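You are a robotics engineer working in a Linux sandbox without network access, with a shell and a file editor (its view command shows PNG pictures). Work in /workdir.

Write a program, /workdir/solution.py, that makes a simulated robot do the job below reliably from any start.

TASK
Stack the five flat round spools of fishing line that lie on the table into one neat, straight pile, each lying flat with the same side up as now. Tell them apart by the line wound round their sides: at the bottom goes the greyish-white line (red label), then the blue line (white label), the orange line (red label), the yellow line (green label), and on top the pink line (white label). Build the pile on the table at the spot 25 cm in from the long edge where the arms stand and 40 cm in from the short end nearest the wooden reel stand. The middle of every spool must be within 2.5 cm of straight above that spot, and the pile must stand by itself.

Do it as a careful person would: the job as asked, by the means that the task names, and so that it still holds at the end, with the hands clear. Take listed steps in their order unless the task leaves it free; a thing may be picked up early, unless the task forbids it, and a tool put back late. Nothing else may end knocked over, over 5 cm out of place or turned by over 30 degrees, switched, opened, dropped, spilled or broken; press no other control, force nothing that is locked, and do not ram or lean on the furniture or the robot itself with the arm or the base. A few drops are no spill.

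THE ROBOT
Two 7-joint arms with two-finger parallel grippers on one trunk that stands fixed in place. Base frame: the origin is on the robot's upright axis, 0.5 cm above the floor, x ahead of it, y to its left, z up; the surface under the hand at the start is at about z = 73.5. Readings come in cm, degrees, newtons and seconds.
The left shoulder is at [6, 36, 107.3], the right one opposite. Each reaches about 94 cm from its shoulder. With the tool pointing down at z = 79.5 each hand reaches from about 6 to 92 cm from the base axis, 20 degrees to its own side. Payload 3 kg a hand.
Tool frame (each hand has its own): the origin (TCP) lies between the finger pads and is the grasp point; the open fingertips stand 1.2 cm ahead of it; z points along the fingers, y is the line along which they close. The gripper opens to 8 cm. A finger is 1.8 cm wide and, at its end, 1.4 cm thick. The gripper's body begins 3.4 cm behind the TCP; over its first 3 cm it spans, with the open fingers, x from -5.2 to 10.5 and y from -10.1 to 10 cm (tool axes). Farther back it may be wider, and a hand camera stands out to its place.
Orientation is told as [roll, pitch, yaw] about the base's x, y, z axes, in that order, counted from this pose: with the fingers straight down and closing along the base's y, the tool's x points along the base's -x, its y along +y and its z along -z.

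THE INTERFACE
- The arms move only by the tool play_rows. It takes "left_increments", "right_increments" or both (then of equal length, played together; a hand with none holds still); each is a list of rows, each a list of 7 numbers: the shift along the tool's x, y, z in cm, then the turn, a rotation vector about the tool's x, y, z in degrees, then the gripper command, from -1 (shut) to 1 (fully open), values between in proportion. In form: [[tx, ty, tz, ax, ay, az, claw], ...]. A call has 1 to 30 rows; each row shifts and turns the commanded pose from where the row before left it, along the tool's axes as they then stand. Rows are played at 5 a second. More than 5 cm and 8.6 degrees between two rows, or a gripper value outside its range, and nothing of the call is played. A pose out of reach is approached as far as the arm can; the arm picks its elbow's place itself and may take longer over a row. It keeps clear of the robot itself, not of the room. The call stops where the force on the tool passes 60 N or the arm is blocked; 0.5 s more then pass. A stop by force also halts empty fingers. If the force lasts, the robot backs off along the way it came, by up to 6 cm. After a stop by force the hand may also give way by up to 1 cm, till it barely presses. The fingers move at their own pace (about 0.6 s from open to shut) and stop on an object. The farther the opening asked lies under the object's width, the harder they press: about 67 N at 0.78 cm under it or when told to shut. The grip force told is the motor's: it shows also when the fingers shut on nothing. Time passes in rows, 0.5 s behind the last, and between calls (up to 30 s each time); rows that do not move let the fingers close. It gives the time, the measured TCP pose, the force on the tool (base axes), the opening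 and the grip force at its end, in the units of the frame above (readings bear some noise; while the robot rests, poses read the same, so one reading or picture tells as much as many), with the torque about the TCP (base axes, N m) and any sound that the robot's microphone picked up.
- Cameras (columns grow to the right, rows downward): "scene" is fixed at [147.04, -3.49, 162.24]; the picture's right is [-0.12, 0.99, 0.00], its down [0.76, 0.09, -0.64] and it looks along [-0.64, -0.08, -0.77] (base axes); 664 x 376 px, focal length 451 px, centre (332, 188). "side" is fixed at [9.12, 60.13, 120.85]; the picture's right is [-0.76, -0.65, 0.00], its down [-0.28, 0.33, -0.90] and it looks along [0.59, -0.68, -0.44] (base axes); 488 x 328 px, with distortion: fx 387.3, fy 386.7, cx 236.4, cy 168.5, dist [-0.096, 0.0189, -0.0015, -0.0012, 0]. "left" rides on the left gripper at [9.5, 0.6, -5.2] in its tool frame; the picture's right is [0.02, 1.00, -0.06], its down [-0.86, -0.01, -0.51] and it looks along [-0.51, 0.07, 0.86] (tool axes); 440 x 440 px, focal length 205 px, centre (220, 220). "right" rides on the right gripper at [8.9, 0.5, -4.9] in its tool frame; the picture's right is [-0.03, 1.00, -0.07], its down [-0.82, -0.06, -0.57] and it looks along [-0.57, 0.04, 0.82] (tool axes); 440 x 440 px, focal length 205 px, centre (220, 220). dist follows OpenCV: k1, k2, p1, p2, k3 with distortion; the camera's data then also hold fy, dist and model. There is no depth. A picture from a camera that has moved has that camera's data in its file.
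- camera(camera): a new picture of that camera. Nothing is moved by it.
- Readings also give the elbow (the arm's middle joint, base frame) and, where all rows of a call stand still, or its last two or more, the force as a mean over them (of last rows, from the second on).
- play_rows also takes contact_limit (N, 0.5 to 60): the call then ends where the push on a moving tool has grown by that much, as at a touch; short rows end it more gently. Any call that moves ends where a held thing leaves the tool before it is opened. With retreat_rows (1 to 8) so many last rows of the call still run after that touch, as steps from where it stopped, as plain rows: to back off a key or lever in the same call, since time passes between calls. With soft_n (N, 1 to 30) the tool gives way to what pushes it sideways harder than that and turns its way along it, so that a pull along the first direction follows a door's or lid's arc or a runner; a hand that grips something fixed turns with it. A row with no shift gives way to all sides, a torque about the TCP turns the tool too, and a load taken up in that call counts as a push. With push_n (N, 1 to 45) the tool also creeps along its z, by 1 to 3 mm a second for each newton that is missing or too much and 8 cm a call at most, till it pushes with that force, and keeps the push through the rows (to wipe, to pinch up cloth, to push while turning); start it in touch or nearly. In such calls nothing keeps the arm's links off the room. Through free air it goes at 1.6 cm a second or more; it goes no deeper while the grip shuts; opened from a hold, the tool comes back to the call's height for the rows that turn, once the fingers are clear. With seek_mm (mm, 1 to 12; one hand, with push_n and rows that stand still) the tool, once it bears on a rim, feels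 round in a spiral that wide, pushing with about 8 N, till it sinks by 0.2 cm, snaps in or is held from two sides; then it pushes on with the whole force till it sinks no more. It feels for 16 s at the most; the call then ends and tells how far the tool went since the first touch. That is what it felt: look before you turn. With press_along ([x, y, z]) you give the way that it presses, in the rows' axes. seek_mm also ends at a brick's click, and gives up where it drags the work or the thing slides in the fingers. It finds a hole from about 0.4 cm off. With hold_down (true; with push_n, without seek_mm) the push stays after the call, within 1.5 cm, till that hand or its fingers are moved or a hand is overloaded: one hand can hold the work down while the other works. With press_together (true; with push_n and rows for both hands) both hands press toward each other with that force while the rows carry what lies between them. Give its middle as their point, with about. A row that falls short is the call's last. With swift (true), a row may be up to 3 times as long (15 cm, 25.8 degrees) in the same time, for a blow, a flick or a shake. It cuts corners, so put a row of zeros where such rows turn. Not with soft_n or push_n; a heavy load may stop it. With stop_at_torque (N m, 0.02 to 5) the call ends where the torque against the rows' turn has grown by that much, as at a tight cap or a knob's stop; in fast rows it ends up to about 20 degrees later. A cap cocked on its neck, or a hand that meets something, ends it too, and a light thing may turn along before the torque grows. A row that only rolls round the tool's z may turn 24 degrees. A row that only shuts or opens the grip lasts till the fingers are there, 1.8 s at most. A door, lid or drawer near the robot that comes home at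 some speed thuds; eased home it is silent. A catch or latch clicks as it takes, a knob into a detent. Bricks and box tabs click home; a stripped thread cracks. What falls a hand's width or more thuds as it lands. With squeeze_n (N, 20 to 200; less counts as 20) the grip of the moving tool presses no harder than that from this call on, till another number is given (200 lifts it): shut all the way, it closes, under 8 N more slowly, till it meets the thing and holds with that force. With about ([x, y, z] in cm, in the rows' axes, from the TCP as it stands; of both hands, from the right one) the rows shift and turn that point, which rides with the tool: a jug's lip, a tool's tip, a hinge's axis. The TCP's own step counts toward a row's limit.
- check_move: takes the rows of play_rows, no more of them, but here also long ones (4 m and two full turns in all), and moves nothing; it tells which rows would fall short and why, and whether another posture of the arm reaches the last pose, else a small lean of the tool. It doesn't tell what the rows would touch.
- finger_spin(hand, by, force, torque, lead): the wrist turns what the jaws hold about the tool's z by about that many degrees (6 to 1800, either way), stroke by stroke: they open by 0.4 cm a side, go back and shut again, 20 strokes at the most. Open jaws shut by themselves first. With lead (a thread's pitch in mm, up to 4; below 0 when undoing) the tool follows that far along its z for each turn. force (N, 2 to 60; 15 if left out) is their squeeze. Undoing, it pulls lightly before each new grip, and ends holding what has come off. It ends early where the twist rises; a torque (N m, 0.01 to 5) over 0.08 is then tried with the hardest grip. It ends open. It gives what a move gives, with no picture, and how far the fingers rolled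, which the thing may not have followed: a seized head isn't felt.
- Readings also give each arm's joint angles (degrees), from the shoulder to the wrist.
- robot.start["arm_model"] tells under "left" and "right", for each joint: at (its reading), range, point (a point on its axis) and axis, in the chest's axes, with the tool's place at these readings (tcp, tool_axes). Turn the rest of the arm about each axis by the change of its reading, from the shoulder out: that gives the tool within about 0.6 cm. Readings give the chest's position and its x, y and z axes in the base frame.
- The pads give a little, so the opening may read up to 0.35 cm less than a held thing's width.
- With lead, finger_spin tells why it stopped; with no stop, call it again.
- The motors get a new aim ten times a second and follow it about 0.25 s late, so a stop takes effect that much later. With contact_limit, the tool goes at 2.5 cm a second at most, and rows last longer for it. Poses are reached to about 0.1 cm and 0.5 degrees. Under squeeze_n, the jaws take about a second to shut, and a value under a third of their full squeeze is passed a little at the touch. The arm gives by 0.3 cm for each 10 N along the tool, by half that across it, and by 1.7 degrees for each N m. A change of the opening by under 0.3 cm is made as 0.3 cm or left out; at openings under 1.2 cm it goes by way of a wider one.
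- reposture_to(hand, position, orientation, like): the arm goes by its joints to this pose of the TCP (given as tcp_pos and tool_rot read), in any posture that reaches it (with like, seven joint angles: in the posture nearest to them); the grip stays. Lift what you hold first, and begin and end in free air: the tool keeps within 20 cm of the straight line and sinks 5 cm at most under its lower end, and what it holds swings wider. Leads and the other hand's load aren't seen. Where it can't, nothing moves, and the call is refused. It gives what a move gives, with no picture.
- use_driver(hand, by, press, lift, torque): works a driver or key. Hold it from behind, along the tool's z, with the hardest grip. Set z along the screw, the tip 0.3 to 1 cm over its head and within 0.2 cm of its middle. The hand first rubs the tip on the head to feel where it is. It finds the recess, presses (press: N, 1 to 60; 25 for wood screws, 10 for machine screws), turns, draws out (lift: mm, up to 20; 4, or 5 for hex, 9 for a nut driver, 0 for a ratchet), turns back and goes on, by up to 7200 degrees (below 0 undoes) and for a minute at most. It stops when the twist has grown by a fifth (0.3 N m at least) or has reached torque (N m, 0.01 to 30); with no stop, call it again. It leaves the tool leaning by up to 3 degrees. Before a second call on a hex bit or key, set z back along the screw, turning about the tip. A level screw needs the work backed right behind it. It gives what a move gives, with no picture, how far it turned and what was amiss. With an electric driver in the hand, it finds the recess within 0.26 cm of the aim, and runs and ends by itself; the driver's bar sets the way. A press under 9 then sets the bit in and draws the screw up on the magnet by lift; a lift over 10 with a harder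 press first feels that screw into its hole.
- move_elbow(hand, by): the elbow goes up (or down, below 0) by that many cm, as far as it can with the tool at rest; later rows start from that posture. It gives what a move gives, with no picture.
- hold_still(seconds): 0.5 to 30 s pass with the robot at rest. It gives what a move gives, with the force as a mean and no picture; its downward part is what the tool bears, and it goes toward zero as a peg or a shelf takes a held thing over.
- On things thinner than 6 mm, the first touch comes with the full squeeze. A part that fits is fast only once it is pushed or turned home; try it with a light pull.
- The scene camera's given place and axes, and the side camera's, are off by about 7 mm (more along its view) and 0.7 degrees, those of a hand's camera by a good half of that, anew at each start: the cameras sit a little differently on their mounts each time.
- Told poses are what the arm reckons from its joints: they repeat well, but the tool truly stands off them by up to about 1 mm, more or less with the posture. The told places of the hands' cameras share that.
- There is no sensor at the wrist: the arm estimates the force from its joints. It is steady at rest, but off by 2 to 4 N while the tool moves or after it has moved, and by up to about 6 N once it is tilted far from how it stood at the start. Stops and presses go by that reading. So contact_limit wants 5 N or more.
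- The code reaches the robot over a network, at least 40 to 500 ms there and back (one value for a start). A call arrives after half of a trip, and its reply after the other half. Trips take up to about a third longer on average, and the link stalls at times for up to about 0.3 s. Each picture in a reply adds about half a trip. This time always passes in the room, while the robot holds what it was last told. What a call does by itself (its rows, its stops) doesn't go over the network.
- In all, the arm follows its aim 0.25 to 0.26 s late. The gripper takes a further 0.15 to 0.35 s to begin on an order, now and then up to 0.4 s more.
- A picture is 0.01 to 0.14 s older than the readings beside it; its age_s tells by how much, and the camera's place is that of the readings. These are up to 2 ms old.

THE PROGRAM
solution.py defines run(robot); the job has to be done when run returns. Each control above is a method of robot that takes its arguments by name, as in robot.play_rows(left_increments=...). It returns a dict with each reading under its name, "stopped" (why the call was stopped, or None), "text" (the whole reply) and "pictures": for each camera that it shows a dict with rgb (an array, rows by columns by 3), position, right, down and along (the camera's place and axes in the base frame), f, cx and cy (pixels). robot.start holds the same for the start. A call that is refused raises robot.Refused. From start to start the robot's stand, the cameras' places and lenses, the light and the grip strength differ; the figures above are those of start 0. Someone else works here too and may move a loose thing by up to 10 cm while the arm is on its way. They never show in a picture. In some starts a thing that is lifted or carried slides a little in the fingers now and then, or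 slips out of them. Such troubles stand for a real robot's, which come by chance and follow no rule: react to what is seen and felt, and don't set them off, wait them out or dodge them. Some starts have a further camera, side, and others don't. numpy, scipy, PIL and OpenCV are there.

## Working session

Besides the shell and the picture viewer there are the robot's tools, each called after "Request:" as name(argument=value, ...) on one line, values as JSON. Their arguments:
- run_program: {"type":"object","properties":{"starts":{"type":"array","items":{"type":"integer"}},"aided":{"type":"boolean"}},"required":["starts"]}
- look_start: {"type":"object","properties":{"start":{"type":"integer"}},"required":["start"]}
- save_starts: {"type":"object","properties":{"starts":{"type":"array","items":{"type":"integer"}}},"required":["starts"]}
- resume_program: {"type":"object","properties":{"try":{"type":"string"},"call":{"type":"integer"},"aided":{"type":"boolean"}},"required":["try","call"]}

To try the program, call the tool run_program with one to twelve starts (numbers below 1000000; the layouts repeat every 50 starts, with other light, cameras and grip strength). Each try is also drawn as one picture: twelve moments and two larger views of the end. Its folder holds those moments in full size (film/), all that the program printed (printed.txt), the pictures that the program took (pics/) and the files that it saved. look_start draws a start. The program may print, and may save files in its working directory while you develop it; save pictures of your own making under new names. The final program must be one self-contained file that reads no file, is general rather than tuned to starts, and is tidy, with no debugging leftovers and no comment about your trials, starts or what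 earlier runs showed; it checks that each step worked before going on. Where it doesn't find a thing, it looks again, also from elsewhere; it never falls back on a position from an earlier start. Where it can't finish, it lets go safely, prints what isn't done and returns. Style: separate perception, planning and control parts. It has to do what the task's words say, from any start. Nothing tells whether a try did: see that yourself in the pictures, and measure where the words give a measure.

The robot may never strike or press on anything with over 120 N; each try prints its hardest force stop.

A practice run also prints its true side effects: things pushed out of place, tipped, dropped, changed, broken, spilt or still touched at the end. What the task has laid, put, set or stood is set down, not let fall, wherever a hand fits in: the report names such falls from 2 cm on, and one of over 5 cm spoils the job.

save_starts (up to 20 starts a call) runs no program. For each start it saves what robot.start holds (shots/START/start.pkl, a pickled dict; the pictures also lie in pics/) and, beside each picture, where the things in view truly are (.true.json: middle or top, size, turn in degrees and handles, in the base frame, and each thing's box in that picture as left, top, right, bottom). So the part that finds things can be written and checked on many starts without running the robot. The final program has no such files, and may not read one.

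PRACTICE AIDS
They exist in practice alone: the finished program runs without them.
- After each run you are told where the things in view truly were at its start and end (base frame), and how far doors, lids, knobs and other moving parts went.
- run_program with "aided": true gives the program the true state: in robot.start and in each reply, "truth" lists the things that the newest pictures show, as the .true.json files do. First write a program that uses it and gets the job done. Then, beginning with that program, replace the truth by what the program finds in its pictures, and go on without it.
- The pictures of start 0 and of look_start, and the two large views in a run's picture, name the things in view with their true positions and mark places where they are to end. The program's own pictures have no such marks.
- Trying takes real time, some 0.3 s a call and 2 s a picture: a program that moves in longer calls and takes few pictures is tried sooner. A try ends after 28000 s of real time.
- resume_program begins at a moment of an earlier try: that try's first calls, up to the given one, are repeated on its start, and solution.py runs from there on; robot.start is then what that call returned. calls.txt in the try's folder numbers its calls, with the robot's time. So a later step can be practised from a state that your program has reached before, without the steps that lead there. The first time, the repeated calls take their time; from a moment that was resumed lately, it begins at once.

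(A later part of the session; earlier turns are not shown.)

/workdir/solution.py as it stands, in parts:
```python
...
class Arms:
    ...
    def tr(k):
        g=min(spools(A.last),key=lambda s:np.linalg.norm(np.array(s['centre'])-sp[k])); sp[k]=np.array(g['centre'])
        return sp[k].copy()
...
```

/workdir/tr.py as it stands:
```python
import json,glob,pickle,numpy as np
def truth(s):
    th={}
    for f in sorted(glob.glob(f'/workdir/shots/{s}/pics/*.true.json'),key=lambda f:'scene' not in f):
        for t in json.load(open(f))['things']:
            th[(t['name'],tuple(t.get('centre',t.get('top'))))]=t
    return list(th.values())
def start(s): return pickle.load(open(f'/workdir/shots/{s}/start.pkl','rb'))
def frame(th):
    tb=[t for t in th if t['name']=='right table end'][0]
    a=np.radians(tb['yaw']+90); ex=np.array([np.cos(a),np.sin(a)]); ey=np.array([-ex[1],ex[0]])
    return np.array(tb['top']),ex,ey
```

View /tmp/a.png

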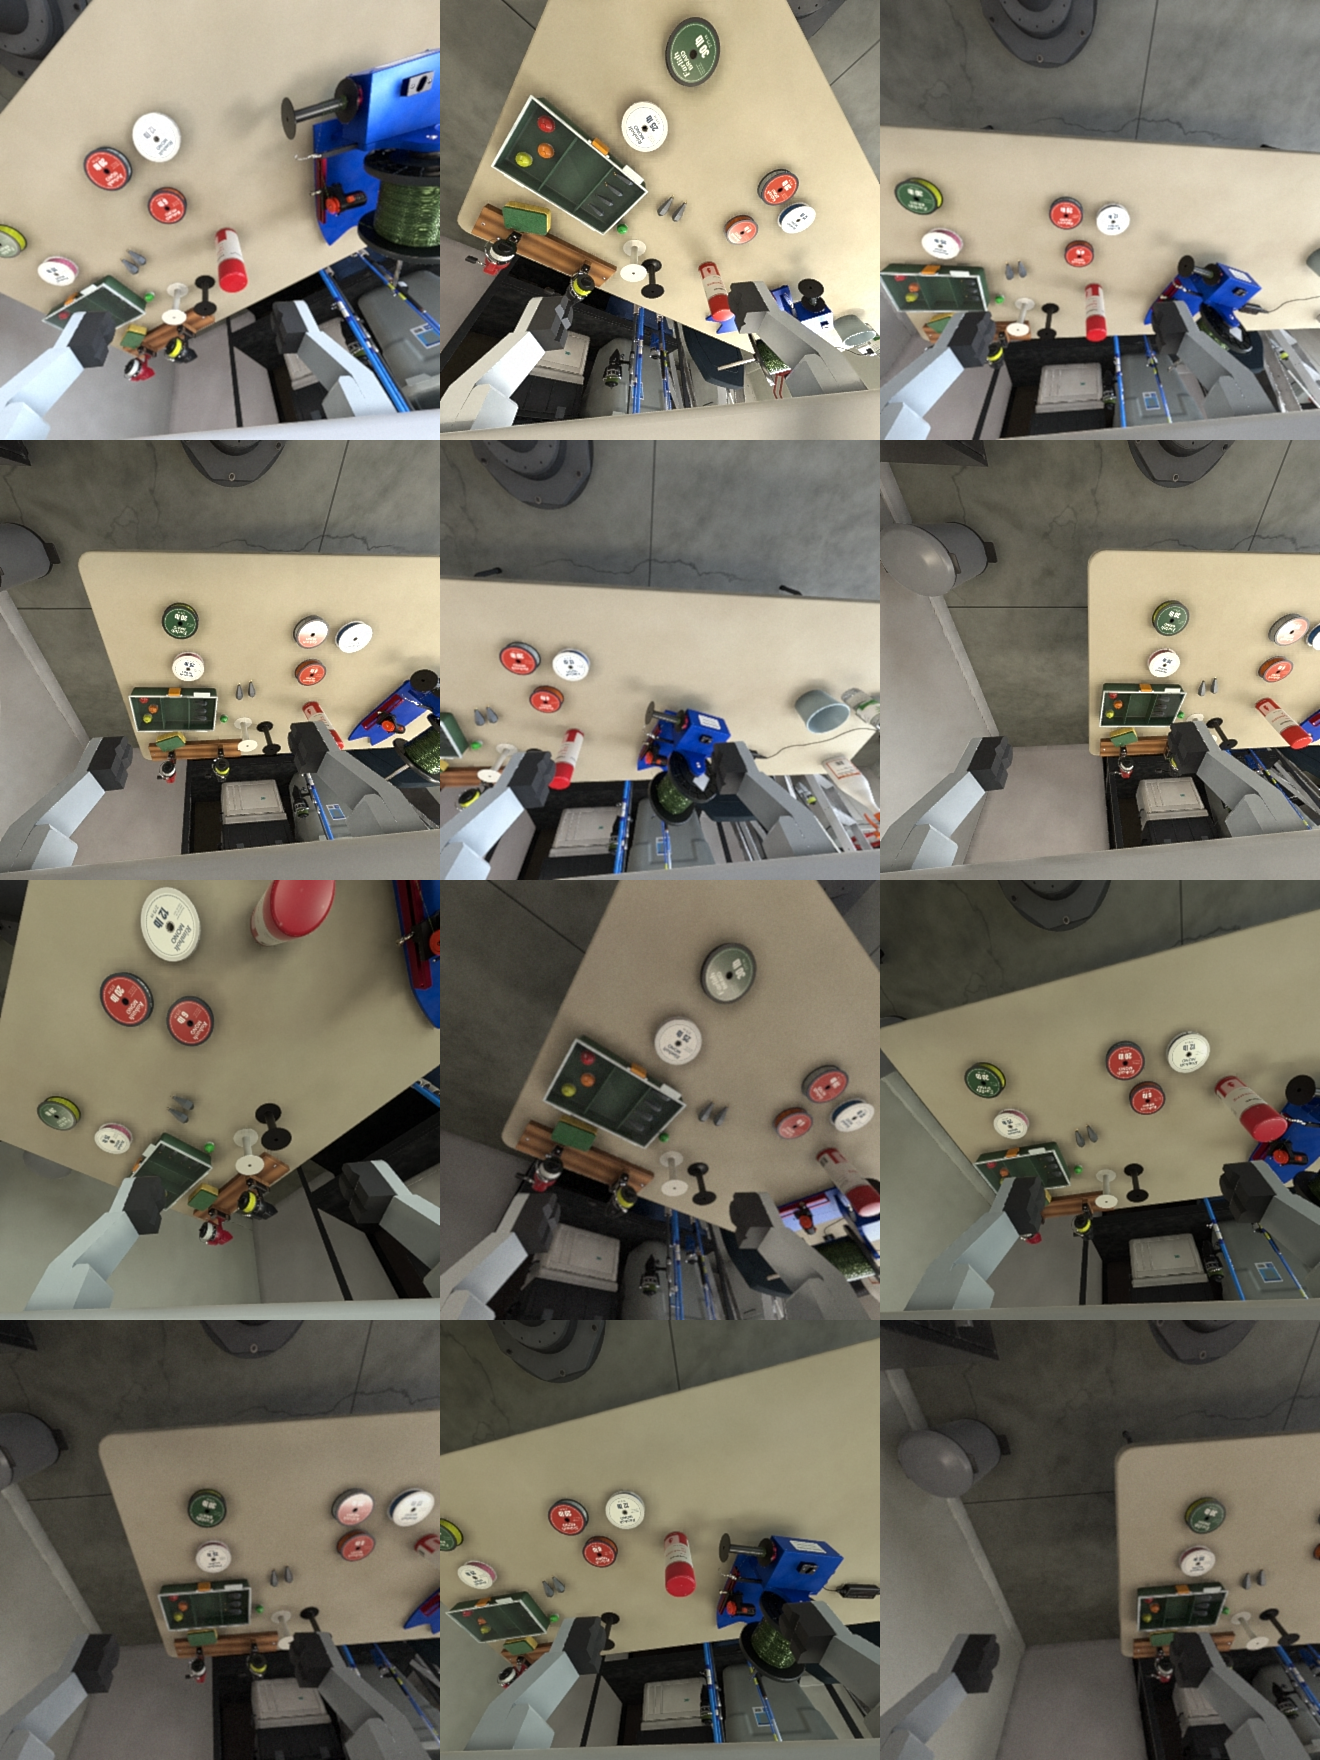

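```bash
mkdir -p /workdir/src && cd /workdir/src && cat > a_head.py <<'E'
"""Stack five spools of fishing line on a spot measured from the table's edges.

A spool is wider than a gripper opens, so both hands clasp it from opposite
sides, each with its two fingertips. Where two hands have no room, one hand
first slides the spool into the open by a light press on its top.

Units are cm, degrees and newtons. A hand's pose is (x, y, height over the
table, yaw, lean); yaw is the way its camera faces.
"""
from collections import namedtuple

import cv2
import numpy as np
from scipy import ndimage
from scipy.optimize import least_squares, linear_sum_assignment
from scipy.spatial.transform import Rotation

ORDER = ("greyish-white", "blue", "orange", "yellow", "pink")
FROM_LONG_EDGE, FROM_SHORT_END = 25.0, 40.0

# Rough sizes to begin with; heights and the clasp's width are settled by touch.
RADIUS, ROUGH_THICKNESS, ROUGH_TABLE_Z = 4.5, 2.4, 74.0

SIDE = {"left": 1, "right": -1}
AREA = (np.array([20.0, -75.0]), np.array([110.0, 85.0]))   # corners of the mapped area


class Setback(Exception):
    """A step did not work; the scene has to be looked at again."""


def heading(angle):
    return np.stack([np.cos(np.radians(angle)), np.sin(np.radians(angle))], axis=-1)


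def norm(vectors):
    return np.linalg.norm(vectors, axis=-1)


def tool_axes(roll, pitch, yaw):
    turn = Rotation.from_euler("xyz", [roll, pitch, yaw], degrees=True)
    return turn.as_matrix() @ np.diag([-1.0, 1.0, -1.0])


E
cat > c_plan.py <<'E'
# ------------------------------------------------------------------ planning

OPENING = 4.0           # between the fingers of a hand, all the time
FINGERTIP = 1.2         # the fingertips stand this far ahead of the TCP
FINGER_HALF_WIDTH = 0.9
LEAN = 13.0             # clasping hands lean apart to make room for the wrists
CLASP_HEIGHT = 2.0      # of the TCP over the underside of a clasped spool
OPEN_GAP = 1.2          # between fingertips and rim on the way down and up
TRAVEL_HEIGHT = 30.0
AMPLE, TIGHT = 3.0, 1.2     # clearance: more is of no use, less is not tried
SPOOL_CREDIT = 1.2      # spools are known this much better than the mapped things

SHOULDER = np.array([6.0, 36.0, 107.3 - ROUGH_TABLE_Z])
WRIST_REACH = (30.0, 67.0)
HAND_BOXES = (          # x, y and z ranges in the tool frame
    ((-1.0, 1.0), (2.0, 4.0), (-3.4, 1.2)),         # fingers
    ((-1.0, 1.0), (-4.0, -2.0), (-3.4, 1.2)),
    ((-3.0, 3.0), (-10.2, 10.2), (-11.0, -3.4)),    # palm
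    ((-5.2, 10.5), (-2.5, 3.5), (-6.4, -4.2)),      # camera and its bracket
    ((-5.2, 13.0), (-2.5, 3.5), (-11.0, -6.4)),
    ((-6.0, 6.0), (-9.0, 9.0), (-22.0, -11.0)),     # flange
)
HAND_POINTS = np.array([
    (x, y, z) for xs, ys, zs in HAND_BOXES
    for x in np.linspace(*xs, int(np.ceil(np.ptp(xs) / 3)) + 1)
    for y in np.linspace(*ys, int(np.ceil(np.ptp(ys) / 3)) + 1) for z in zs])

Slide = namedtuple("Slide", "hand yaw to")
Carry = namedtuple("Carry", "pick_axis place_axis height")


def clasp(centre, height, axis, gap):
    """Poses of both hands facing each other, their fingertips `gap` off a spool's rim."""
    out = np.sqrt(RADIUS ** 2 - (OPENING / 2) ** 2) + gap
    out += heading(LEAN) @ [FINGER_HALF_WIDTH, FINGERTIP]
    return {hand: np.array([*(centre + side * out * heading(axis + 90)),
                            height, axis - 90 * side, LEAN])
            for hand, side in SIDE.items()}


def arm_shape(hand, pose, shifts):
    """Spheres that cover a hand and its wrist, for each of the pose's sideways shifts.

    Gives their centres, their radii and whether the arm reaches that far.
    """
    axes = tool_axes(0, -pose[4], pose[3])
    tcp = pose[:3] + np.pad(shifts, ((0, 0), (0, 1)))
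    shoulder = SHOULDER * [1, SIDE[hand], 1]
    flange = tcp - 21.0 * axes[:, 2]
    back = (shoulder - flange) * [1, 1, 0]
    back /= norm(back)[:, None]
    across = np.cross(back, [0, 0, 1])
    wrist = flange + 8.8 * back
    arm = np.stack([wrist + 5 * across, wrist - 5 * across, wrist + 8 * back + [0, 0, 6]], axis=1)
    centres = np.concatenate([tcp[:, None] + HAND_POINTS @ axes.T, arm], axis=1)
    radii = np.concatenate([np.zeros(len(HAND_POINTS)), [7.0, 7.0, 10.0]])
    stretch = norm(wrist - shoulder)
    return centres, radii, (stretch > WRIST_REACH[0]) & (stretch < WRIST_REACH[1])


class Planner:
    """Chooses moves by their clearance from the mapped things and from `spools`,
    a list of (centre, height of the top)."""

    def __init__(self, table, heights):
        self.table = table
        solid = heights[:, :, None] > np.arange(50) + 0.25
        self.distance = ndimage.distance_transform_edt(~solid) - 0.5

    def clearance(self, centres, radii, spools):
        cells = np.moveaxis(centres - [*AREA[0], 0.5], -1, 0)
        room = ndimage.map_coordinates(self.distance, cells, order=1, mode="nearest")
        for centre, top in spools:
            beside = norm(centres[..., :2] - centre) - RADIUS
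            room = np.minimum(room, np.maximum(beside, centres[..., 2] - top) + SPOOL_CREDIT)
        return room - radii

    def hand_room(self, poses, spools, shifts=((0.0, 0.0),)):
        """The hands' clearance at each sideways shift of their poses."""
        rooms = []
        for hand, pose in poses.items():
            centres, radii, in_reach = arm_shape(hand, pose, np.asarray(shifts))
            room = self.clearance(centres, radii, spools).min(axis=1)
            rooms.append(np.where(in_reach, room, -np.inf))
        return np.min(rooms, axis=0)

    def slide_shifts(self, centre, spools):
        """Straight slides on which a spool meets nothing and stays well on the table."""
        shifts = heading(np.arange(0, 360, 10))[:, None] * np.arange(0, 36, 1.5)[:, None]
        track = centre + shifts
        room = self.clearance(np.insert(track, 2, 1.0, axis=-1), RADIUS, spools)
        room = np.minimum(room, self.table.inset(track) - RADIUS - 1.0)
        free = np.logical_and.accumulate(room > np.minimum(room[:, :1] - 0.2, AMPLE - 0.5), axis=1)
        return shifts[free & (norm(shifts) > 2.5)]

    def slide(self, centre, shift, top, spools):
        """The best hand and yaw for a slide, and the clearance that they leave."""
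        track = np.linspace(0, 1, int(norm(shift) / 2) + 2)[:, None] * shift
        options = []
        for hand, side in SIDE.items():
            for yaw in -side * np.arange(-40, 121, 10):
                pose = np.array([*centre, top + FINGERTIP, yaw, 0])
                room = self.hand_room({hand: pose}, spools, track).min()
                awkward = 0.002 * abs(yaw) - 0.002 * side * centre[1]
                options.append((worth(room) - awkward, room, Slide(hand, yaw, centre + shift)))
        return max(options, key=lambda option: option[0])[1:]

    def carry(self, centre, pick_axis, place_axis, lowest, spools):
        """The lowest clear way for a clasped spool to the goal, and the clearance on it."""
        options = []
        for height in lowest + np.array([0.0, 2.0, 4.0, 8.0, 16.0, 24.0]):
            room = np.inf
            for *xy, axis in np.linspace([*centre, pick_axis], [*self.table.goal, place_axis], 12):
                rim = np.insert(xy + RADIUS * heading(np.arange(0, 360, 30)), 2, height, axis=1)
                poses = clasp(np.array(xy), height + CLASP_HEIGHT, axis, 0.0)
                room = min(room, self.hand_room(poses, spools)[0],
                           self.clearance(rim, 0.0, spools).min())
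            options.append((worth(room) - 0.15 * (height - lowest), room,
                            Carry(pick_axis, place_axis, height)))
            if room > AMPLE - 0.1:
                break
        return max(options, key=lambda option: option[0])[1:]

    def transfer(self, centre, base, thickness, pile_top, spools, avoid):
        """How to get a spool onto the pile: a Carry, or a Slide that leads to one.

        `base` is the height of its underside; `avoid` lists clasps, as (centre, axis),
        that have failed. Gives None where there is no room for either.
        """
        goal = self.table.goal
        axes = np.arange(-70, 71, 10)
        shifts = np.zeros((1, 2))
        if base == 0:
            shifts = np.vstack([shifts, self.slide_shifts(centre, spools)])

        def clasp_room(at, underside, moves):
            rooms = np.array([
                self.hand_room(clasp(at, underside + CLASP_HEIGHT, axis, OPEN_GAP), spools, moves)
                for axis in axes])
            x, y = (at + moves).T
            skew = np.abs(axes[:, None] - np.degrees(np.arctan2(y, x)))
            return np.where(skew < 46, rooms, -np.inf), 0.004 * skew

        pick_room, cost = clasp_room(centre, base, shifts)
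        place_room, place_cost = (a[:, 0] for a in clasp_room(goal, pile_top, shifts[:1]))
        cost += 0.4 * (norm(shifts) > 0) + 0.01 * norm(shifts)
        for at, axis in avoid:
            cost += 1.0 * (np.abs(axes[:, None] - axis) < 15) * (norm(centre + shifts - at) < 4)
        promise = worth(pick_room) - cost
        lowest = max(base, pile_top) + AMPLE - SPOOL_CREDIT
        best, best_score, slides = None, -np.inf, {0: (np.inf, None)}
        for flat in np.argsort(-promise, axis=None)[:150]:
            a, s = np.unravel_index(flat, promise.shape)
            if promise[a, s] <= best_score + 0.05:
                break
            b = np.argmax(worth(place_room) - place_cost - 0.002 * np.abs(axes - axes[a]))
            if s not in slides:
                slides[s] = self.slide(centre, shifts[s], thickness, spools)
            slide_room, slide = slides[s]
            way_room, carry = self.carry(centre + shifts[s], axes[a], axes[b], lowest, spools)
            score = promise[a, s] + worth(slide_room) + worth(way_room)
            score -= 0.15 * (carry.height - lowest)
            if min(pick_room[a, s], place_room[b], slide_room, way_room) > TIGHT and score > best_score:
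                best, best_score = slide or carry, score
        return best

    def make_room(self, centre, top, spools, needed):
        """A Slide that takes a spool well away from the `needed` places, or None."""
        shifts = self.slide_shifts(centre, spools)
        before = min(norm(centre - place) for place in needed)
        after = np.min([norm(centre + shifts - place) for place in needed], axis=0)
        gain = np.minimum(after, 4 * RADIUS) - before - 0.1 * norm(shifts)
        for s in np.argsort(-gain)[:30]:
            room, slide = self.slide(centre, shifts[s], top, spools)
            if gain[s] > 1 and room > TIGHT:
                return slide
        return None


def worth(room):
    """What a clearance counts for: 0 at best, falling steeply once it is short of ample."""
    return np.minimum(room - AMPLE, 0) + 0.05 * np.minimum(room - 2 * AMPLE, 0)


E
cat > d_control.py <<'E'
# ------------------------------------------------------------------- control

ROW_TURN = 8.0
GUARD_FORCE, TOUCH_FORCE = 12.0, 6.0
CLASP_FORCE, HELD_FORCE = 10.0, 4.5
HOVER = 11.0            # of the TCP over a spool's top, for a close look
SURVEY_HEIGHT = 39.0
# Viewpoints of the left hand as (x, y, yaw); the right hand mirrors them.
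VIEWPOINTS = ((62, 20, -90), (72, 16, -170), (73, 36, -130), (60, 48, -90), (42, 46, -20), (42, 16, 0))
PARKING = (42, 52, 0)
MAX_SETBACKS = 10


def mirrored(x, y, yaw):
    return {hand: np.array([x, side * y, SURVEY_HEIGHT, side * yaw, 0.0])
            for hand, side in SIDE.items()}


class Hands:
    """Moves the hands through poses and keeps track of what they were last told."""

    def __init__(self, robot):
        self.robot = robot
        self.state = robot.start
        self.table_z = ROUGH_TABLE_Z
        self.told = {hand: self.measured(hand) for hand in SIDE}

    def measured(self, hand):
        return np.array(self.state[f"{hand}_tcp_pos"]), tool_axes(*self.state[f"{hand}_tool_rot"])

    def pose(self, hand):
        (x, y, z), axes = self.told[hand]
        yaw = np.degrees(np.arctan2(-axes[1, 0], -axes[0, 0]))
        middle = -45 * SIDE[hand]       # of the wrist's range
        yaw = (yaw - middle + 180) % 360 - 180 + middle
        return np.array([x, y, z - self.table_z, yaw, np.degrees(np.arcsin(-axes[2, 0]))])

    def row(self, hand, pose):
        position, axes = self.told[hand]
        self.told[hand] = pose[:3] + [0, 0, self.table_z], tool_axes(0, -pose[4], pose[3])
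        shift = axes.T @ (self.told[hand][0] - position)
        turn = Rotation.from_matrix(axes.T @ self.told[hand][1]).as_rotvec(degrees=True)
        return [*shift.tolist(), *turn.tolist(), OPENING / 4 - 1]

    def follow(self, waypoints, **options):
        """Plays one row for each waypoint; tells whether the hands got to the last."""
        for first in range(0, len(waypoints), 30):
            rows = {f"{hand}_increments": [self.row(hand, poses[hand])
                                           for poses in waypoints[first:first + 30]]
                    for hand in waypoints[0]}
            try:
                self.state = self.robot.play_rows(**rows, **options)
                stopped = self.state["stopped"]
            except self.robot.Refused:
                stopped = True
            if stopped or any(norm(self.measured(hand)[0] - self.told[hand][0]) > 1.5
                              for hand in waypoints[0]):
                self.told.update({hand: self.measured(hand) for hand in waypoints[0]})
                return False
        return True

    def try_move(self, targets, step=4.0, **options):
        starts = {hand: self.pose(hand) for hand in targets}
        ways = {hand: targets[hand] - starts[hand] for hand in targets}
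        count = int(max(max(norm(way[:3]) / step, norm(way[3:]) / ROW_TURN)
                        for way in ways.values())) + 1
        return self.follow([{hand: starts[hand] + ways[hand] * (i + 1) / count for hand in targets}
                            for i in range(count)], **options)

    def move(self, targets, step=4.0, **options):
        if not self.try_move(targets, step, **options):
            raise Setback("a hand was held up on its way")

    def lower(self, targets):
        self.move(targets, 2.0, contact_limit=GUARD_FORCE)

    def rise(self):
        """Takes the hands straight up to where they pass over everything."""
        low = {hand: self.pose(hand) for hand in SIDE if self.pose(hand)[2] < TRAVEL_HEIGHT - 1}
        if low:
            self.move(at_height(low, TRAVEL_HEIGHT), 3.0)

    def travel(self, targets):
        """Goes up, across and, feeling for anything in the way, down."""
        self.rise()
        if all(pose[2] >= TRAVEL_HEIGHT for pose in targets.values()):
            self.move(targets)
        else:
            self.move({**mirrored(*PARKING), **at_height(targets, TRAVEL_HEIGHT)})
            self.lower(targets)

    def touch(self, hand, expected, doubt):
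        """Lowers upright fingertips onto a surface and gives its height."""
        here = {hand: self.pose(hand)}
        self.lower(at_height(here, expected + FINGERTIP + doubt))
        if self.try_move(at_height(here, expected + FINGERTIP - doubt), 0.1, contact_limit=TOUCH_FORCE):
            raise Setback("the fingers did not meet the surface")
        return self.pose(hand)[2] - FINGERTIP

    def squeeze(self, axis):
        """The force with which the hands are pushed apart."""
        apart = np.subtract(self.state["left_force"], self.state["right_force"])
        return apart[:2] @ heading(axis + 90) / 2


def at_height(poses, height):
    return {hand: np.array([*pose[:2], height, *pose[3:]]) for hand, pose in poses.items()}


class Job:
    """Looks, plans and acts, one checked step at a time."""

    def __init__(self, robot):
        self.robot = robot
        self.hands = Hands(robot)
        self.scene = None
        self.planner = None
        self.touched = False
        self.failed_clasps = []

    def look(self, hands=tuple(SIDE)):
        return [View(hand, self.robot.camera(camera=hand)["pictures"][hand], *self.hands.measured(hand))
                for hand in hands]

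    def survey(self, offset):
        """Finds the table, the spools and whatever else stands about."""
        views = []
        for x, y, yaw in VIEWPOINTS:
            self.hands.travel(mirrored(x - offset, y + offset, yaw))
            views += self.look()
        self.scene = Scene(views)
        self.hands.table_z = self.scene.table_z
        self.planner = Planner(self.scene.table, self.scene.heights)

    def review(self):
        """Finds the pile and the loose spools again, from more viewpoints if need be."""
        x, y = self.scene.table.goal
        overview = {hand: pose + [0, y, 0, 0, 0] for hand, pose in mirrored(x - 12, 18, 0).items()}
        views = []
        for poses in [overview] + [mirrored(*point) for point in VIEWPOINTS]:
            self.hands.travel(poses)
            views += self.look()
            if self.scene.update(views):
                return
        raise Setback("not every spool can be seen lying flat")

    def approach(self, index, poses_over):
        """Hovers over a spool until a close look finds it right under the hands."""
        self.hands.travel(poses_over(self.scene.centres[index]))
        if self.scene.close_look(index, self.look(tuple(poses_over(self.scene.centres[index])))) > 1.2:
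            raise Setback(f"the {ORDER[index]} spool has moved")
        return self.scene.centres[index]

    def press(self, index, hand, yaw):
        """Sets one hand's fingertips on top of a spool and gives the top's height."""
        top = self.scene.thickness
        centre = self.approach(index, lambda xy: {hand: np.array([*xy, top + HOVER, yaw, 0])})
        self.hands.lower({hand: np.array([*centre, top + 5, yaw, 0])})
        return self.hands.touch(hand, top, 0.7 if self.touched else 1.5)

    def feel_heights(self):
        """Touches a spool's top and the bare table."""
        hand, pose = self.planner.roomiest(self.scene.centres, self.scene.thickness, [])
        index = int(np.argmin(norm(self.scene.centres - pose[:2])))
        top = self.press(index, hand, pose[3])
        spots = self.scene.table.goal + 8 * heading(np.arange(0, 360, 45))
        hand, pose = self.planner.roomiest(spots, 0.0, self.scene.others(None))
        self.hands.travel(at_height({hand: pose}, 5.0))
        table = self.hands.touch(hand, top - ROUGH_THICKNESS, 1.0)
        if abs(top - table - ROUGH_THICKNESS) > 0.5:
            raise Setback("the heights felt do not fit a spool")
        self.scene.settle_heights(table, top)
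        self.hands.table_z = self.scene.table_z
        self.touched = True

    def slide(self, index, slide):
        """Draws a spool over the table under one hand's fingertips."""
        top = self.press(index, slide.hand, slide.yaw)
        height = top + FINGERTIP - 0.25
        self.hands.move(at_height({slide.hand: self.hands.pose(slide.hand)}, height))
        self.hands.move({slide.hand: np.array([*slide.to, height, slide.yaw, 0])}, 1.0, contact_limit=20)
        self.scene.centres[index] = slide.to

    def carry(self, index, carry):
        """Clasps a spool between both hands and sets it on the pile."""
        hands, scene = self.hands, self.scene
        axis, goal = carry.pick_axis, scene.table.goal
        hover = scene.top(index) + HOVER
        centre = self.approach(index, lambda xy: clasp(xy, hover, axis, OPEN_GAP)).copy()
        self.failed_clasps.append((centre, axis))
        low = scene.top(index) - scene.thickness + CLASP_HEIGHT
        hands.lower(clasp(centre, low + 4, axis, OPEN_GAP))
        hands.lower(clasp(centre, low, axis, OPEN_GAP))
        slack = hands.squeeze(axis)
        try:
            for gap in np.arange(-0.3, -1.15, -0.15):
                hands.move(clasp(centre, low, axis, gap), 0.3)
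                if hands.squeeze(axis) - slack > CLASP_FORCE:
                    break
            else:
                raise Setback(f"the {ORDER[index]} spool was not between the hands")
            high = carry.height + CLASP_HEIGHT
            down = index * scene.thickness + CLASP_HEIGHT - 0.15
            stops = np.array([[*centre, low, axis], [*centre, high, axis],
                              [*goal, high, carry.place_axis], [*goal, down, carry.place_axis]])
            for start, end, step in zip(stops, stops[1:], (1.0, 1.2, 0.4)):
                if hands.squeeze(start[3]) - slack < HELD_FORCE:
                    raise Setback(f"the {ORDER[index]} spool slipped out")
                count = int(max(norm((end - start)[:3]) / step, abs(end[3] - start[3]) / 3)) + 2
                way = [clasp(at[:2], at[2], at[3], gap) for at in np.linspace(start, end, count)[1:]]
                if not hands.follow(way):
                    raise Setback(f"the {ORDER[index]} spool was held up on its way")
        finally:
            self.let_go()
        self.failed_clasps.pop()
        scene.centres[index], scene.levels[index] = goal, index

    def let_go(self):
        poses = {hand: self.hands.pose(hand) for hand in SIDE}
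        for pose in poses.values():
            pose[:2] -= (OPEN_GAP + 0.6) * heading(pose[3])
        self.hands.try_move(poses, 0.3)

    def step(self):
        """Does the next thing that brings the lowest missing spool nearer to its place."""
        scene = self.scene
        index = scene.stacked()
        move = self.planner.transfer(
            scene.centres[index], scene.top(index) - scene.thickness, scene.thickness,
            index * scene.thickness, scene.others(index), self.failed_clasps)
        if isinstance(move, Carry):
            return self.carry(index, move)
        if move:
            return self.slide(index, move)
        needed = [scene.table.goal, scene.centres[index]]
        for other in sorted(range(index + 1, len(ORDER)),
                            key=lambda i: norm(scene.centres[i] - needed).min()):
            move = self.planner.make_room(scene.centres[other], scene.thickness, scene.others(other), needed)
            if move:
                return self.slide(other, move)
        raise Setback(f"there is no room to take the {ORDER[index]} spool")

    def work(self):
        """Builds the pile; gives what is left undone, or None."""
        setbacks, trouble = 0, "it took too many moves"
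        for _ in range(40):
            try:
                if self.scene is None:
                    self.survey(2.0 * (setbacks % 4))
                else:
                    self.review()
                if self.scene.stacked() == len(ORDER):
                    return None
                if self.touched:
                    self.step()
                else:
                    self.feel_heights()
            except Setback as setback:
                print("Looking again:", setback)
                setbacks, trouble = setbacks + 1, setback
                if setbacks == MAX_SETBACKS:
                    break
        done = self.scene.stacked() if self.scene else 0
        return f"not on the pile: {', '.join(ORDER[done:])} ({trouble})"


def run(robot):
    job = Job(robot)
    undone = job.work()
    if undone:
        job.hands.try_move(at_height({hand: job.hands.pose(hand) for hand in SIDE}, SURVEY_HEIGHT))
        print("Not finished;", undone)
    else:
        print("All five spools are stacked on the spot.")
E
python3 - <<'E'
p='/workdir/src/c_plan.py'
s=open(p).read()
s=s.replace('''    def slide(self, centre, shift, top, spools):
        """The best hand and yaw for a slide, and the clearance that they leave."""
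        track = np.linspace(0, 1, int(norm(shift) / 2) + 2)[:, None] * shift
        options = []
        for hand, side in SIDE.items():
            for yaw in -side * np.arange(-40, 121, 10):
                pose = np.array([*centre, top + FINGERTIP, yaw, 0])
                room = self.hand_room({hand: pose}, spools, track).min()
                awkward = 0.002 * abs(yaw) - 0.002 * side * centre[1]
                options.append((worth(room) - awkward, room, Slide(hand, yaw, centre + shift)))
        return max(options, key=lambda option: option[0])[1:]
''','''    def slide(self, centre, shift, top, spools):
        """The best hand and yaw for a slide, and the clearance that they leave."""
        track = np.linspace(0, 1, int(norm(shift) / 2) + 2)[:, None] * shift
        options = []
        for hand, side in SIDE.items():
            for yaw in -side * np.arange(-40, 121, 10):
                pose = np.array([*centre, top + FINGERTIP, yaw, 0])
                room = self.hand_room({hand: pose}, spools, track).min()
                awkward = 0.002 * abs(yaw) - 0.002 * side * centre[1]
                options.append((worth(room) - awkward, room, Slide(hand, yaw, centre + shift)))
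        return max(options, key=lambda option: option[0])[1:]

    def roomiest(self, places, height, spools):
        """Which of the places one hand can touch with the most clearance, and how."""
        touches = [self.slide(place, np.zeros(2), height, spools) for place in places]
        index = int(np.argmax([min(room, 2 * AMPLE) for room, _ in touches]))
        return index, touches[index][1]
''')
open(p,'w').write(s)
p='/workdir/src/d_control.py'
s=open(p).read()
s=s.replace('''        hand, pose = self.planner.roomiest(self.scene.centres, self.scene.thickness, [])
        index = int(np.argmin(norm(self.scene.centres - pose[:2])))
        top = self.press(index, hand, pose[3])
        spots = self.scene.table.goal + 8 * heading(np.arange(0, 360, 45))
        hand, pose = self.planner.roomiest(spots, 0.0, self.scene.others(None))
        self.hands.travel(at_height({hand: pose}, 5.0))
        table = self.hands.touch(hand, top - ROUGH_THICKNESS, 1.0)
''','''        index, touch = self.planner.roomiest(self.scene.centres, self.scene.thickness, [])
        top = self.press(index, touch.hand, touch.yaw)
        places = self.scene.table.goal + 6 * heading(np.arange(0, 360, 45))
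        _, touch = self.planner.roomiest(places, 0.0, self.scene.others(None))
        self.hands.travel({touch.hand: np.array([*touch.to, 5.0, touch.yaw, 0])})
        table = self.hands.touch(touch.hand, top - ROUGH_THICKNESS, 1.0)
''')
open(p,'w').write(s)
E
cat > b_shim.py <<'E'
# ---- truth stand-in for perception (practice only)
TRUTH={}
class View:
    def __init__(s,hand,picture,tcp,axes): s.hand=hand
class Table:
    def __init__(s,corner,inward,along):
        s.corner,s.inward,s.along=corner,inward,along; s.goal=corner+25*inward+40*along
    def inset(s,xy): return np.minimum((xy-s.corner)@s.inward,(xy-s.corner)@s.along)
def _sp(): return [t for t in TRUTH['now'] if 'line spool' in t['name'] and min(t['size'])<3]
class Scene:
    def __init__(s,views):
        th=TRUTH['all']
        tb=[t for t in th if t['name']=='right table end'][0]
        a=np.radians(tb['yaw']+90); ex=np.array([np.cos(a),np.sin(a)]); ey=np.array([-ex[1],ex[0]])
        s.table_z=tb['top'][2]; s.table=Table(np.array(tb['top'][:2])-40*ex-38*ey,ex,ey)
        s.centres=np.array([t['centre'][:2] for t in TRUTH['start'] if 'line spool' in t['name'] and min(t['size'])<3])
        s.levels=np.zeros(5,int); s.thickness=2.4; s.z0=s.table_z
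        g=np.stack(np.meshgrid(np.arange(AREA[0][0],AREA[1][0]),np.arange(AREA[0][1],AREA[1][1]),indexing='ij'),-1)
        s.heights=np.zeros(g.shape[:2])
        for t in th:
            if 'centre' not in t or ('line spool' in t['name'] and min(t['size'])<3) or t['centre'][2]<s.table_z: continue
            d=g-t['centre'][:2]; u=heading(t['yaw']); v=heading(t['yaw']+90)
            m=(np.abs(d@u)<t['size'][0]/2+.3)&(np.abs(d@v)<t['size'][1]/2+.3)
            s.heights[m]=np.maximum(s.heights[m],t['centre'][2]+t['size'][2]/2-s.table_z)
    def top(s,i): return (s.levels[i]+1)*s.thickness
    def others(s,i): return [(s.centres[j],s.top(j)) for j in range(5) if j!=i]
    def stacked(s):
        n=0
        while n<5 and s.levels[n]==n and norm(s.centres[n]-s.table.goal)<1: n+=1
        return n
    def update(s,views):
        c=np.array([t['centre'] for t in _sp()])
        mine=np.c_[s.centres,s.z0+1.2+2.4*s.levels]
        r,k=linear_sum_assignment(np.sqrt(norm(mine[:,None]-c[None])))
        s.centres[r]=c[k,:2]; s.levels[r]=np.round((c[k,2]-s.z0-1.2)/2.4)
        return True
    def close_look(s,i,views):
        old=s.centres[i].copy(); s.update(views); return norm(s.centres[i]-old)
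    def settle_heights(s,table,top):
        s.table_z+=table; s.thickness=top-table


E
cat > z_debug.py <<'E'


# ---- practice-only recording
import pickle as _pk, time as _tm
_run=run
def run(robot):
    log=open('log.txt','w'); rec=[]; T=globals().get('TRUTH',{})
    def P(*a): print(*a,file=log); log.flush()
    globals()['LOG']=P
    np.set_printoptions(precision=2,suppress=True,linewidth=200)
    T['start']=T['now']=robot.start.get('truth'); T['all']=list(T['start'] or [])
    st={'last':robot.start,'tag':'','n':0}
    def sp(r): return [(np.round(t['centre'],1).tolist(),t['tilt']) for t in r.get('truth') or [] if 'line spool' in t['name'] and min(t['size'])<3]
    class Proxy:
        start=robot.start; Refused=robot.Refused
        def __getattr__(s,k): return getattr(robot,k)
        def play_rows(s,**k):
            st['n']+=1
            try: r=robot.play_rows(**k)
            except robot.Refused as e:
                P('   REFUSED',e); raise
            st['last']=r
            P('      #%d t%.0f'%(st['n'],r['t']),*[f"{h[0]} {r[h+'_tcp_pos']} {r[h+'_tool_rot']} F{r[h+'_force']}" for h in SIDE if h+'_increments' in k],k.get('contact_limit',''),('STOP '+r['stopped']) if r['stopped'] else '',*[x for x in r['text'].split('\n') if 'sound' in x or 'heard' in x])
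            return r
        def camera(s,camera):
            st['n']+=1
            r=robot.camera(camera=camera); p=dict(r['pictures'][camera])
            p['png']=cv2.imencode('.png',p.pop('rgb'))[1]
            if r.get('truth'):
                T['now']=r['truth']; T['all']+=r['truth']
            rec.append(dict(tag=st['tag'],n=st['n'],hand=camera,pic=p,truth=r.get('truth'),state={k:v for k,v in st['last'].items() if k not in('pictures','truth','text','arm_model')}))
            return r
    def wrap(cls,name,tag=False,after=None):
        if not hasattr(cls,name): return
        f=getattr(cls,name); f=getattr(f,'orig',f)
        def g(self,*a,**k):
            t0=_tm.process_time()
            if tag:
                st['tag']=name+(str(a[0]) if a and isinstance(a[0],(int,np.integer)) else ''); P('>',name,*a)
            try: r=f(self,*a,**k)
            except Setback as e:
                P('  SETBACK in',name,e); raise
            if after: P('  ',name,'->',after(self,r,a),'cpu %.1f'%(_tm.process_time()-t0))
            return r
        g.orig=f; setattr(cls,name,g)
    for n in ('survey','review','feel_heights','slide','carry'): wrap(Job,n,tag=True)
    wrap(Planner,'transfer',after=lambda s,r,a:r); wrap(Planner,'make_room',after=lambda s,r,a:r)
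    wrap(Hands,'touch',after=lambda s,r,a:round(r+s.table_z,2))
    wrap(Scene,'__init__',after=lambda s,r,a:('goal',s.table.goal,'z',round(s.table_z,2),s.centres.round(1).tolist()))
    wrap(Scene,'update',after=lambda s,r,a:(r,s.centres.round(1).tolist(),s.levels,'pic',len(rec)))
    wrap(Scene,'close_look',after=lambda s,r,a:(r,s.centres[a[0]],'pic',len(rec)))
    wrap(Scene,'settle_heights',after=lambda s,r,a:(s.table_z,s.thickness))
    try: _run(Proxy())
    finally:
        P('END t',st['last']['t'])
        _pk.dump(dict(rec=rec,truth=T['start']),open('rec.pkl','wb'))
E
cat > ../build.sh <<'E'
#!/bin/bash
# build.sh shim|debug|final
cd /workdir/src
case $1 in
 shim) cat a_head.py b_shim.py c_plan.py d_control.py z_debug.py;;
 debug) cat a_head.py b_see.py c_plan.py d_control.py z_debug.py;;
 final) cat a_head.py b_see.py c_plan.py d_control.py;;
esac > /workdir/solution.py
python3 -m py_compile /workdir/solution.py
E
chmod +x ../build.sh; cp ../solution.py ../exp_drag.py; ../build.sh shim
cd /workdir && cat > simplan.py <<'E'
import sys,time,numpy as np
src=''.join(open(f'/workdir/src/{f}.py').read() for f in ('a_head','b_shim','c_plan','d_control'))
exec(src)
import tr
np.set_printoptions(precision=1,suppress=True)
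for s in map(int,sys.argv[1:]):
    th=tr.truth(s); TRUTH.update(all=th,start=th,now=th)
    sc=Scene([]); 
    o,ex,ey=tr.frame(th)
    nom=np.array([(-20,18),(-20,31),(-8,22),(-24.5,-16),(-10.5,-16)])
    loc=lambda c:np.stack([(c-o[:2])@ex,(c-o[:2])@ey],-1)
    r,k=linear_sum_assignment(norm(nom[:,None]-loc(sc.centres)[None])); sc.centres=sc.centres[k]
    if len(k)<5: print(s,'missing'); continue
    pl=Planner(sc.table,sc.heights); out=[]; t0=time.time()
    for it in range(14):
        i=sc.stacked()
        if i==5: break
        m=pl.transfer(sc.centres[i],0,2.4,i*2.4,sc.others(i),[])
        if m is None: out.append(f'{i}:NONE'); break
        if isinstance(m,Carry): out.append(f'{i}:C({m.pick_axis},{m.place_axis},+{m.height-i*2.4:.0f})'); sc.centres[i]=sc.table.goal; sc.levels[i]=i
        else: out.append(f'{i}:S({m.hand[0]}{m.yaw},{loc(m.to)-loc(sc.centres[i])})'); sc.centres[i]=m.to
    print(s,*out,'%.0fs'%(time.time()-t0))
E
python3 simplan.py 0 1 2 3 4 5 6 7 8 9 10 11
```

```text
Traceback (most recent call last):
  File "/workdir/simplan.py", line 8, in <module>
    sc=Scene([]);
  File "<string>", line 66, in __init__
KeyError: 'yaw'
```

```bash
cd /workdir && python3 - <<'E'
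import tr
for t in tr.truth(8): print({k:v for k,v in t.items() if k not in('box','handles')})
E
```

```text
{'name': 'mono line spool', 'centre': [57.3, 18.7, 75.2], 'size': [9.0, 9.0, 2.4], 'yaw': -91.0, 'tilt': 0, 'foot_top_z': [74.0, 76.4]}
{'name': 'right table end', 'top': [79.8, 3.4, 74.0], 'size': [68.0, 72.0], 'yaw': -83.0}
{'name': 'mono line spool', 'centre': [56.7, 32.8, 75.2], 'size': [9.0, 9.0, 2.4], 'yaw': -86.0, 'tilt': 0, 'foot_top_z': [74.0, 76.4]}
{'name': 'mono line spool', 'centre': [68.1, 23.8, 75.2], 'size': [9.0, 9.0, 2.4], 'yaw': -83.0, 'tilt': 0, 'foot_top_z': [74.0, 76.4]}
{'name': 'braid line spool', 'centre': [58.7, -15.7, 75.2], 'size': [9.0, 9.0, 2.4], 'yaw': -103.0, 'tilt': 0, 'foot_top_z': [74.0, 76.4]}
{'name': 'mono line spool', 'centre': [72.6, -13.7, 75.2], 'size': [9.0, 9.0, 2.4], 'yaw': -80.0, 'tilt': 0, 'foot_top_z': [74.0, 76.4]}
{'name': 'lid', 'centre': [67.5, 44.3, 88.9], 'size': [6.4, 6.4, 4.4], 'yaw': -78.0, 'tilt': 0, 'foot_top_z': [86.6, 91.1]}
{'name': 'tackle box latch', 'centre': [81.8, -16.0, 77.0], 'moves': 'turns', 'axis': [-0.12, 0.99, 0.0], 'pivot': [82.2, -15.9, 78.1], 'now': -0.0, 'shut_open': [0.0, 80.0]}
{'name': 'penetrating oil can', 'centre': [67.5, 44.3, 81.9], 'size': [6.4, 6.4, 15.7], 'yaw': -78.0, 'tilt': 0, 'foot_top_z': [74.0, 89.7]}
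{'name': 'small sinker', 'centre': [84.0, -7.8, 75.0], 'size': [1.7, 5.2, 1.8], 'yaw': 13.0, 'tilt': 29, 'foot_top_z': [73.4, 76.6]}
{'name': 'big sinker', 'centre': [80.1, 4.1, 74.9], 'size': [2.1, 6.3, 2.5], 'yaw': -86.0, 'tilt': 33, 'foot_top_z': [72.7, 77.1]}
{'name': 'small sinker', 'centre': [87.5, -7.4, 75.0], 'size': [1.7, 5.2, 1.8], 'yaw': 7.0, 'tilt': 29, 'foot_top_z': [73.4, 76.6]}
{'name': 'big sinker', 'centre': [78.6, 7.9, 74.9], 'size': [2.1, 6.3, 2.5], 'yaw': -80.0, 'tilt': 33, 'foot_top_z': [72.7, 77.1]}
{'name': 'tackle box lid', 'centre': [90.4, -14.8, 78.2], 'moves': 'turns', 'axis': [-0.12, 0.99, 0.0], 'pivot': [98.7, -13.9, 78.1], 'now': -0.0, 'shut_open': [0.0, 115.0]}
{'name': 'fishing float', 'centre': [86.9, -24.9, 75.9], 'size': [2.8, 2.8, 3.0], 'yaw': -83.0, 'tilt': 0, 'foot_top_z': [74.4, 77.4]}
{'name': 'tackle box', 'centre': [90.5, -14.9, 75.9], 'size': [25.7, 17.3, 3.8], 'yaw': -83.0, 'tilt': 0, 'foot_top_z': [74.0, 77.8]}
```

```bash
cd /workdir && sed -i "s/if 'centre' not in t or (/if 'centre' not in t or 'size' not in t or (/" src/b_shim.py && python3 simplan.py 0 1 2 3 4 5 6 7 8 9 10 11
```

```text
0 0:S(l0,[-10.1  -6.5]) 0:C(0,0,+2) 1:C(-20,-10,+2) 2:S(l0,[-21.5   6.6]) 2:C(20,0,+2) 3:C(0,0,+2) 4:S(r-30,[-20.7  -8.8]) 4:C(-20,-10,+2) 6s
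1 0:S(l0,[-5.9 -1.1]) 0:C(20,0,+2) 1:C(0,0,+2) 2:S(l40,[-19.9   6.8]) 2:C(30,0,+2) 3:C(0,0,+2) 4:C(-10,0,+2) 5s
2 0:S(l0,[-7.4 -0.9]) 0:C(20,10,+2) 1:S(l0,[-12.  -9.]) 1:C(20,10,+2) 2:S(l40,[-20.8  -2.6]) 2:C(10,10,+2) 3:C(10,10,+2) 4:S(r-20,[-20.  -10.2]) 4:C(-20,0,+2) 6s
3 0:S(l0,[-2.5 -8.7]) 0:C(20,-10,+2) 1:NONE 3s
4 0:S(l0,[-12.1  -5.9]) 0:C(20,0,+2) 1:S(l0,[-8.7 -2.5]) 1:C(20,10,+2) 2:S(l0,[-21.8   5.4]) 2:C(20,10,+2) 3:C(10,10,+2) 4:S(r0,[-15.8 -11.5]) 4:C(-20,0,+2) 9s
5 0:S(l0,[-8.8 -1.9]) 0:C(10,10,+2) 1:C(0,0,+2) 2:S(l0,[-17.2   9.2]) 2:C(20,0,+2) 3:C(0,0,+2) 4:S(r0,[-20.5  -4.4]) 4:C(-10,-10,+2) 6s
6 0:S(l0,[-5.  -3.3]) 0:C(10,0,+2) 1:C(20,0,+2) 2:S(l0,[-4.3  1.3]) 2:C(20,0,+2) 3:C(0,0,+2) 4:S(r0,[-13.2 -12.3]) 4:C(-10,-10,+2) 7s
7 0:C(40,0,+2) 1:C(-10,0,+2) 2:S(l0,[-19.    8.9]) 2:C(30,0,+2) 3:C(10,0,+2) 4:S(r-10,[-21.8 -10.1]) 4:C(-20,0,+2) 4s
8 0:C(40,10,+2) 1:S(l40,[-9.7 -4.1]) 1:C(10,10,+2) 2:S(l0,[-19.4   2.4]) 2:C(10,10,+2) 3:C(20,10,+2) 4:S(r0,[-20.7  -8.8]) 4:C(-20,0,+2) 7s
9 0:S(l0,[-6.  -0.3]) 0:C(10,-10,+2) 1:S(l0,[-6.7  3.4]) 1:C(20,-10,+2) 2:S(l0,[-17.4   8.9]) 2:C(20,-10,+2) 3:NONE 7s
10 0:S(l0,[-6.   0.3]) 0:C(20,10,+2) 1:S(l0,[-10.7  -5.4]) 1:C(20,10,+2) 2:S(l0,[-15.    0.8]) 2:C(-10,0,+2) 3:S(l40,[-5.7 18.6]) 3:C(0,0,+2) 4:S(r40,[-22.6  14.7]) 4:S(l0,[-0.4  3. ]) 4:C(0,0,+2) 7s
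11 0:S(l0,[-7.2 -1.9]) 0:C(10,0,+2) 1:S(l40,[-10.5  -0.9]) 1:C(20,0,+2) 2:S(l0,[-23.2   6.2]) 2:C(20,0,+2) 3:C(0,0,+2) 4:S(r0,[-20.3  -5.4]) 4:C(-10,-10,+2) 8s
```

```bash
cd /workdir && (python3 simplan.py $(seq 12 35) > /tmp/p1.txt &  python3 simplan.py $(seq 36 59) > /tmp/p2.txt; wait); cat /tmp/p1.txt /tmp/p2.txt | grep -E "NONE|missing|\+[3-9]|\+[12][0-9]"; python3 - <<'E'
import tr,numpy as np
for s in range(60):
    th=tr.truth(s); o,ex,ey=tr.frame(th)
    loc=lambda c:np.round([(np.array(c[:2])-o[:2])@ex,(np.array(c[:2])-o[:2])@ey]).astype(int).tolist()
    sp=[t['centre'] for t in th if 'line spool' in t['name'] and min(t['size'])<3]
    out=[(t['name'][-6:],loc(t['centre']),round(min(np.linalg.norm(np.subtract(t['centre'],c)[:2]) for c in sp),1)) for t in th if 'bottle' in t['name'] or 'oil can' in t['name']]
    out=[x for x in out if x[2]<19]
    if out: print(s,[(a,b,float(c)) for a,b,c in out],end='; ')
E
```

```text
12 0:S(l0,[-8.3 -3.5]) 0:C(20,10,+2) 1:NONE 3s
13 0:S(l0,[-9.8 -6.9]) 0:C(0,-10,+2) 1:NONE 3s
24 0:S(l0,[-10.5  -5.8]) 0:C(10,0,+2) 1:C(10,0,+2) 2:S(l0,[-11.3   9.8]) 2:C(20,0,+2) 3:NONE 6s
27 0:S(l0,[-10.7  -5.4]) 0:C(0,-10,+2) 1:S(l0,[-9.2 -9.9]) 1:C(0,-10,+2) 2:NONE 5s
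39 0:S(l0,[-9.6 -7.2]) 0:C(0,-10,+4) 1:C(10,-10,+2) 2:NONE 6s
40 0:C(40,0,+2) 1:S(l0,[-7.5 -0.5]) 1:C(20,0,+2) 2:NONE 4s
46 0:S(l0,[-7.7 -9.2]) 0:C(10,0,+2) 1:NONE 4s
53 0:S(l0,[-2.5 -8.7]) 0:C(20,-10,+2) 1:NONE 3s
59 0:S(l0,[-6.  -0.3]) 0:C(10,-10,+2) 1:S(l0,[-6.7  3.4]) 1:C(20,-10,+2) 2:S(l0,[-17.4   8.9]) 2:C(20,-10,+2) 3:NONE 7s
0 [('il can', [10, 28], 17.8)]; 1 [('il can', [3, 37], 18.2)]; 3 [('bottle', [-33, 41], 15.3), ('il can', [5, 14], 16.3)]; 8 [('il can', [-7, 42], 15.8)]; 9 [('bottle', [-29, -31], 17.0)]; 10 [('bottle', [-30, -32], 17.3)]; 11 [('bottle', [-13, 45], 17.1)]; 12 [('bottle', [-31, 46], 18.8)]; 13 [('bottle', [-32, 45], 17.2)]; 14 [('il can', [-26, 48], 17.8)]; 15 [('il can', [-27, 47], 18.4)]; 16 [('bottle', [4, 26], 13.2)]; 19 [('il can', [-2, 38], 17.7)]; 20 [('bottle', [-6, 41], 17.8)]; 21 [('bottle', [1, 35], 16.3)]; 24 [('il can', [-33, -29], 15.9)]; 25 [('bottle', [8, 29], 18.7)]; 26 [('bottle', [-30, -32], 17.7)]; 27 [('il can', [-14, -32], 15.6)]; 30 [('bottle', [6, 35], 18.6)]; 33 [('il can', [-23, 48], 16.5)]; 35 [('il can', [-2, 40], 17.9)]; 37 [('il can', [6, 13], 17.3)]; 41 [('il can', [-19, 49], 18.7)]; 42 [('bottle', [-17, 50], 18.1)]; 43 [('il can', [10, 25], 18.8)]; 47 [('il can', [-4, 41], 18.4)]; 51 [('il can', [3, 37], 18.2)]; 52 [('il can', [-2, 37], 16.2)]; 53 [('bottle', [-33, 41], 15.3), ('il can', [5, 14], 16.3)]; 55 [('il can', [6, 14], 16.6)]; 58 [('il can', [-7, 42], 15.8)]; 59 [('bottle', [-29, -31], 17.0)]; 
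```

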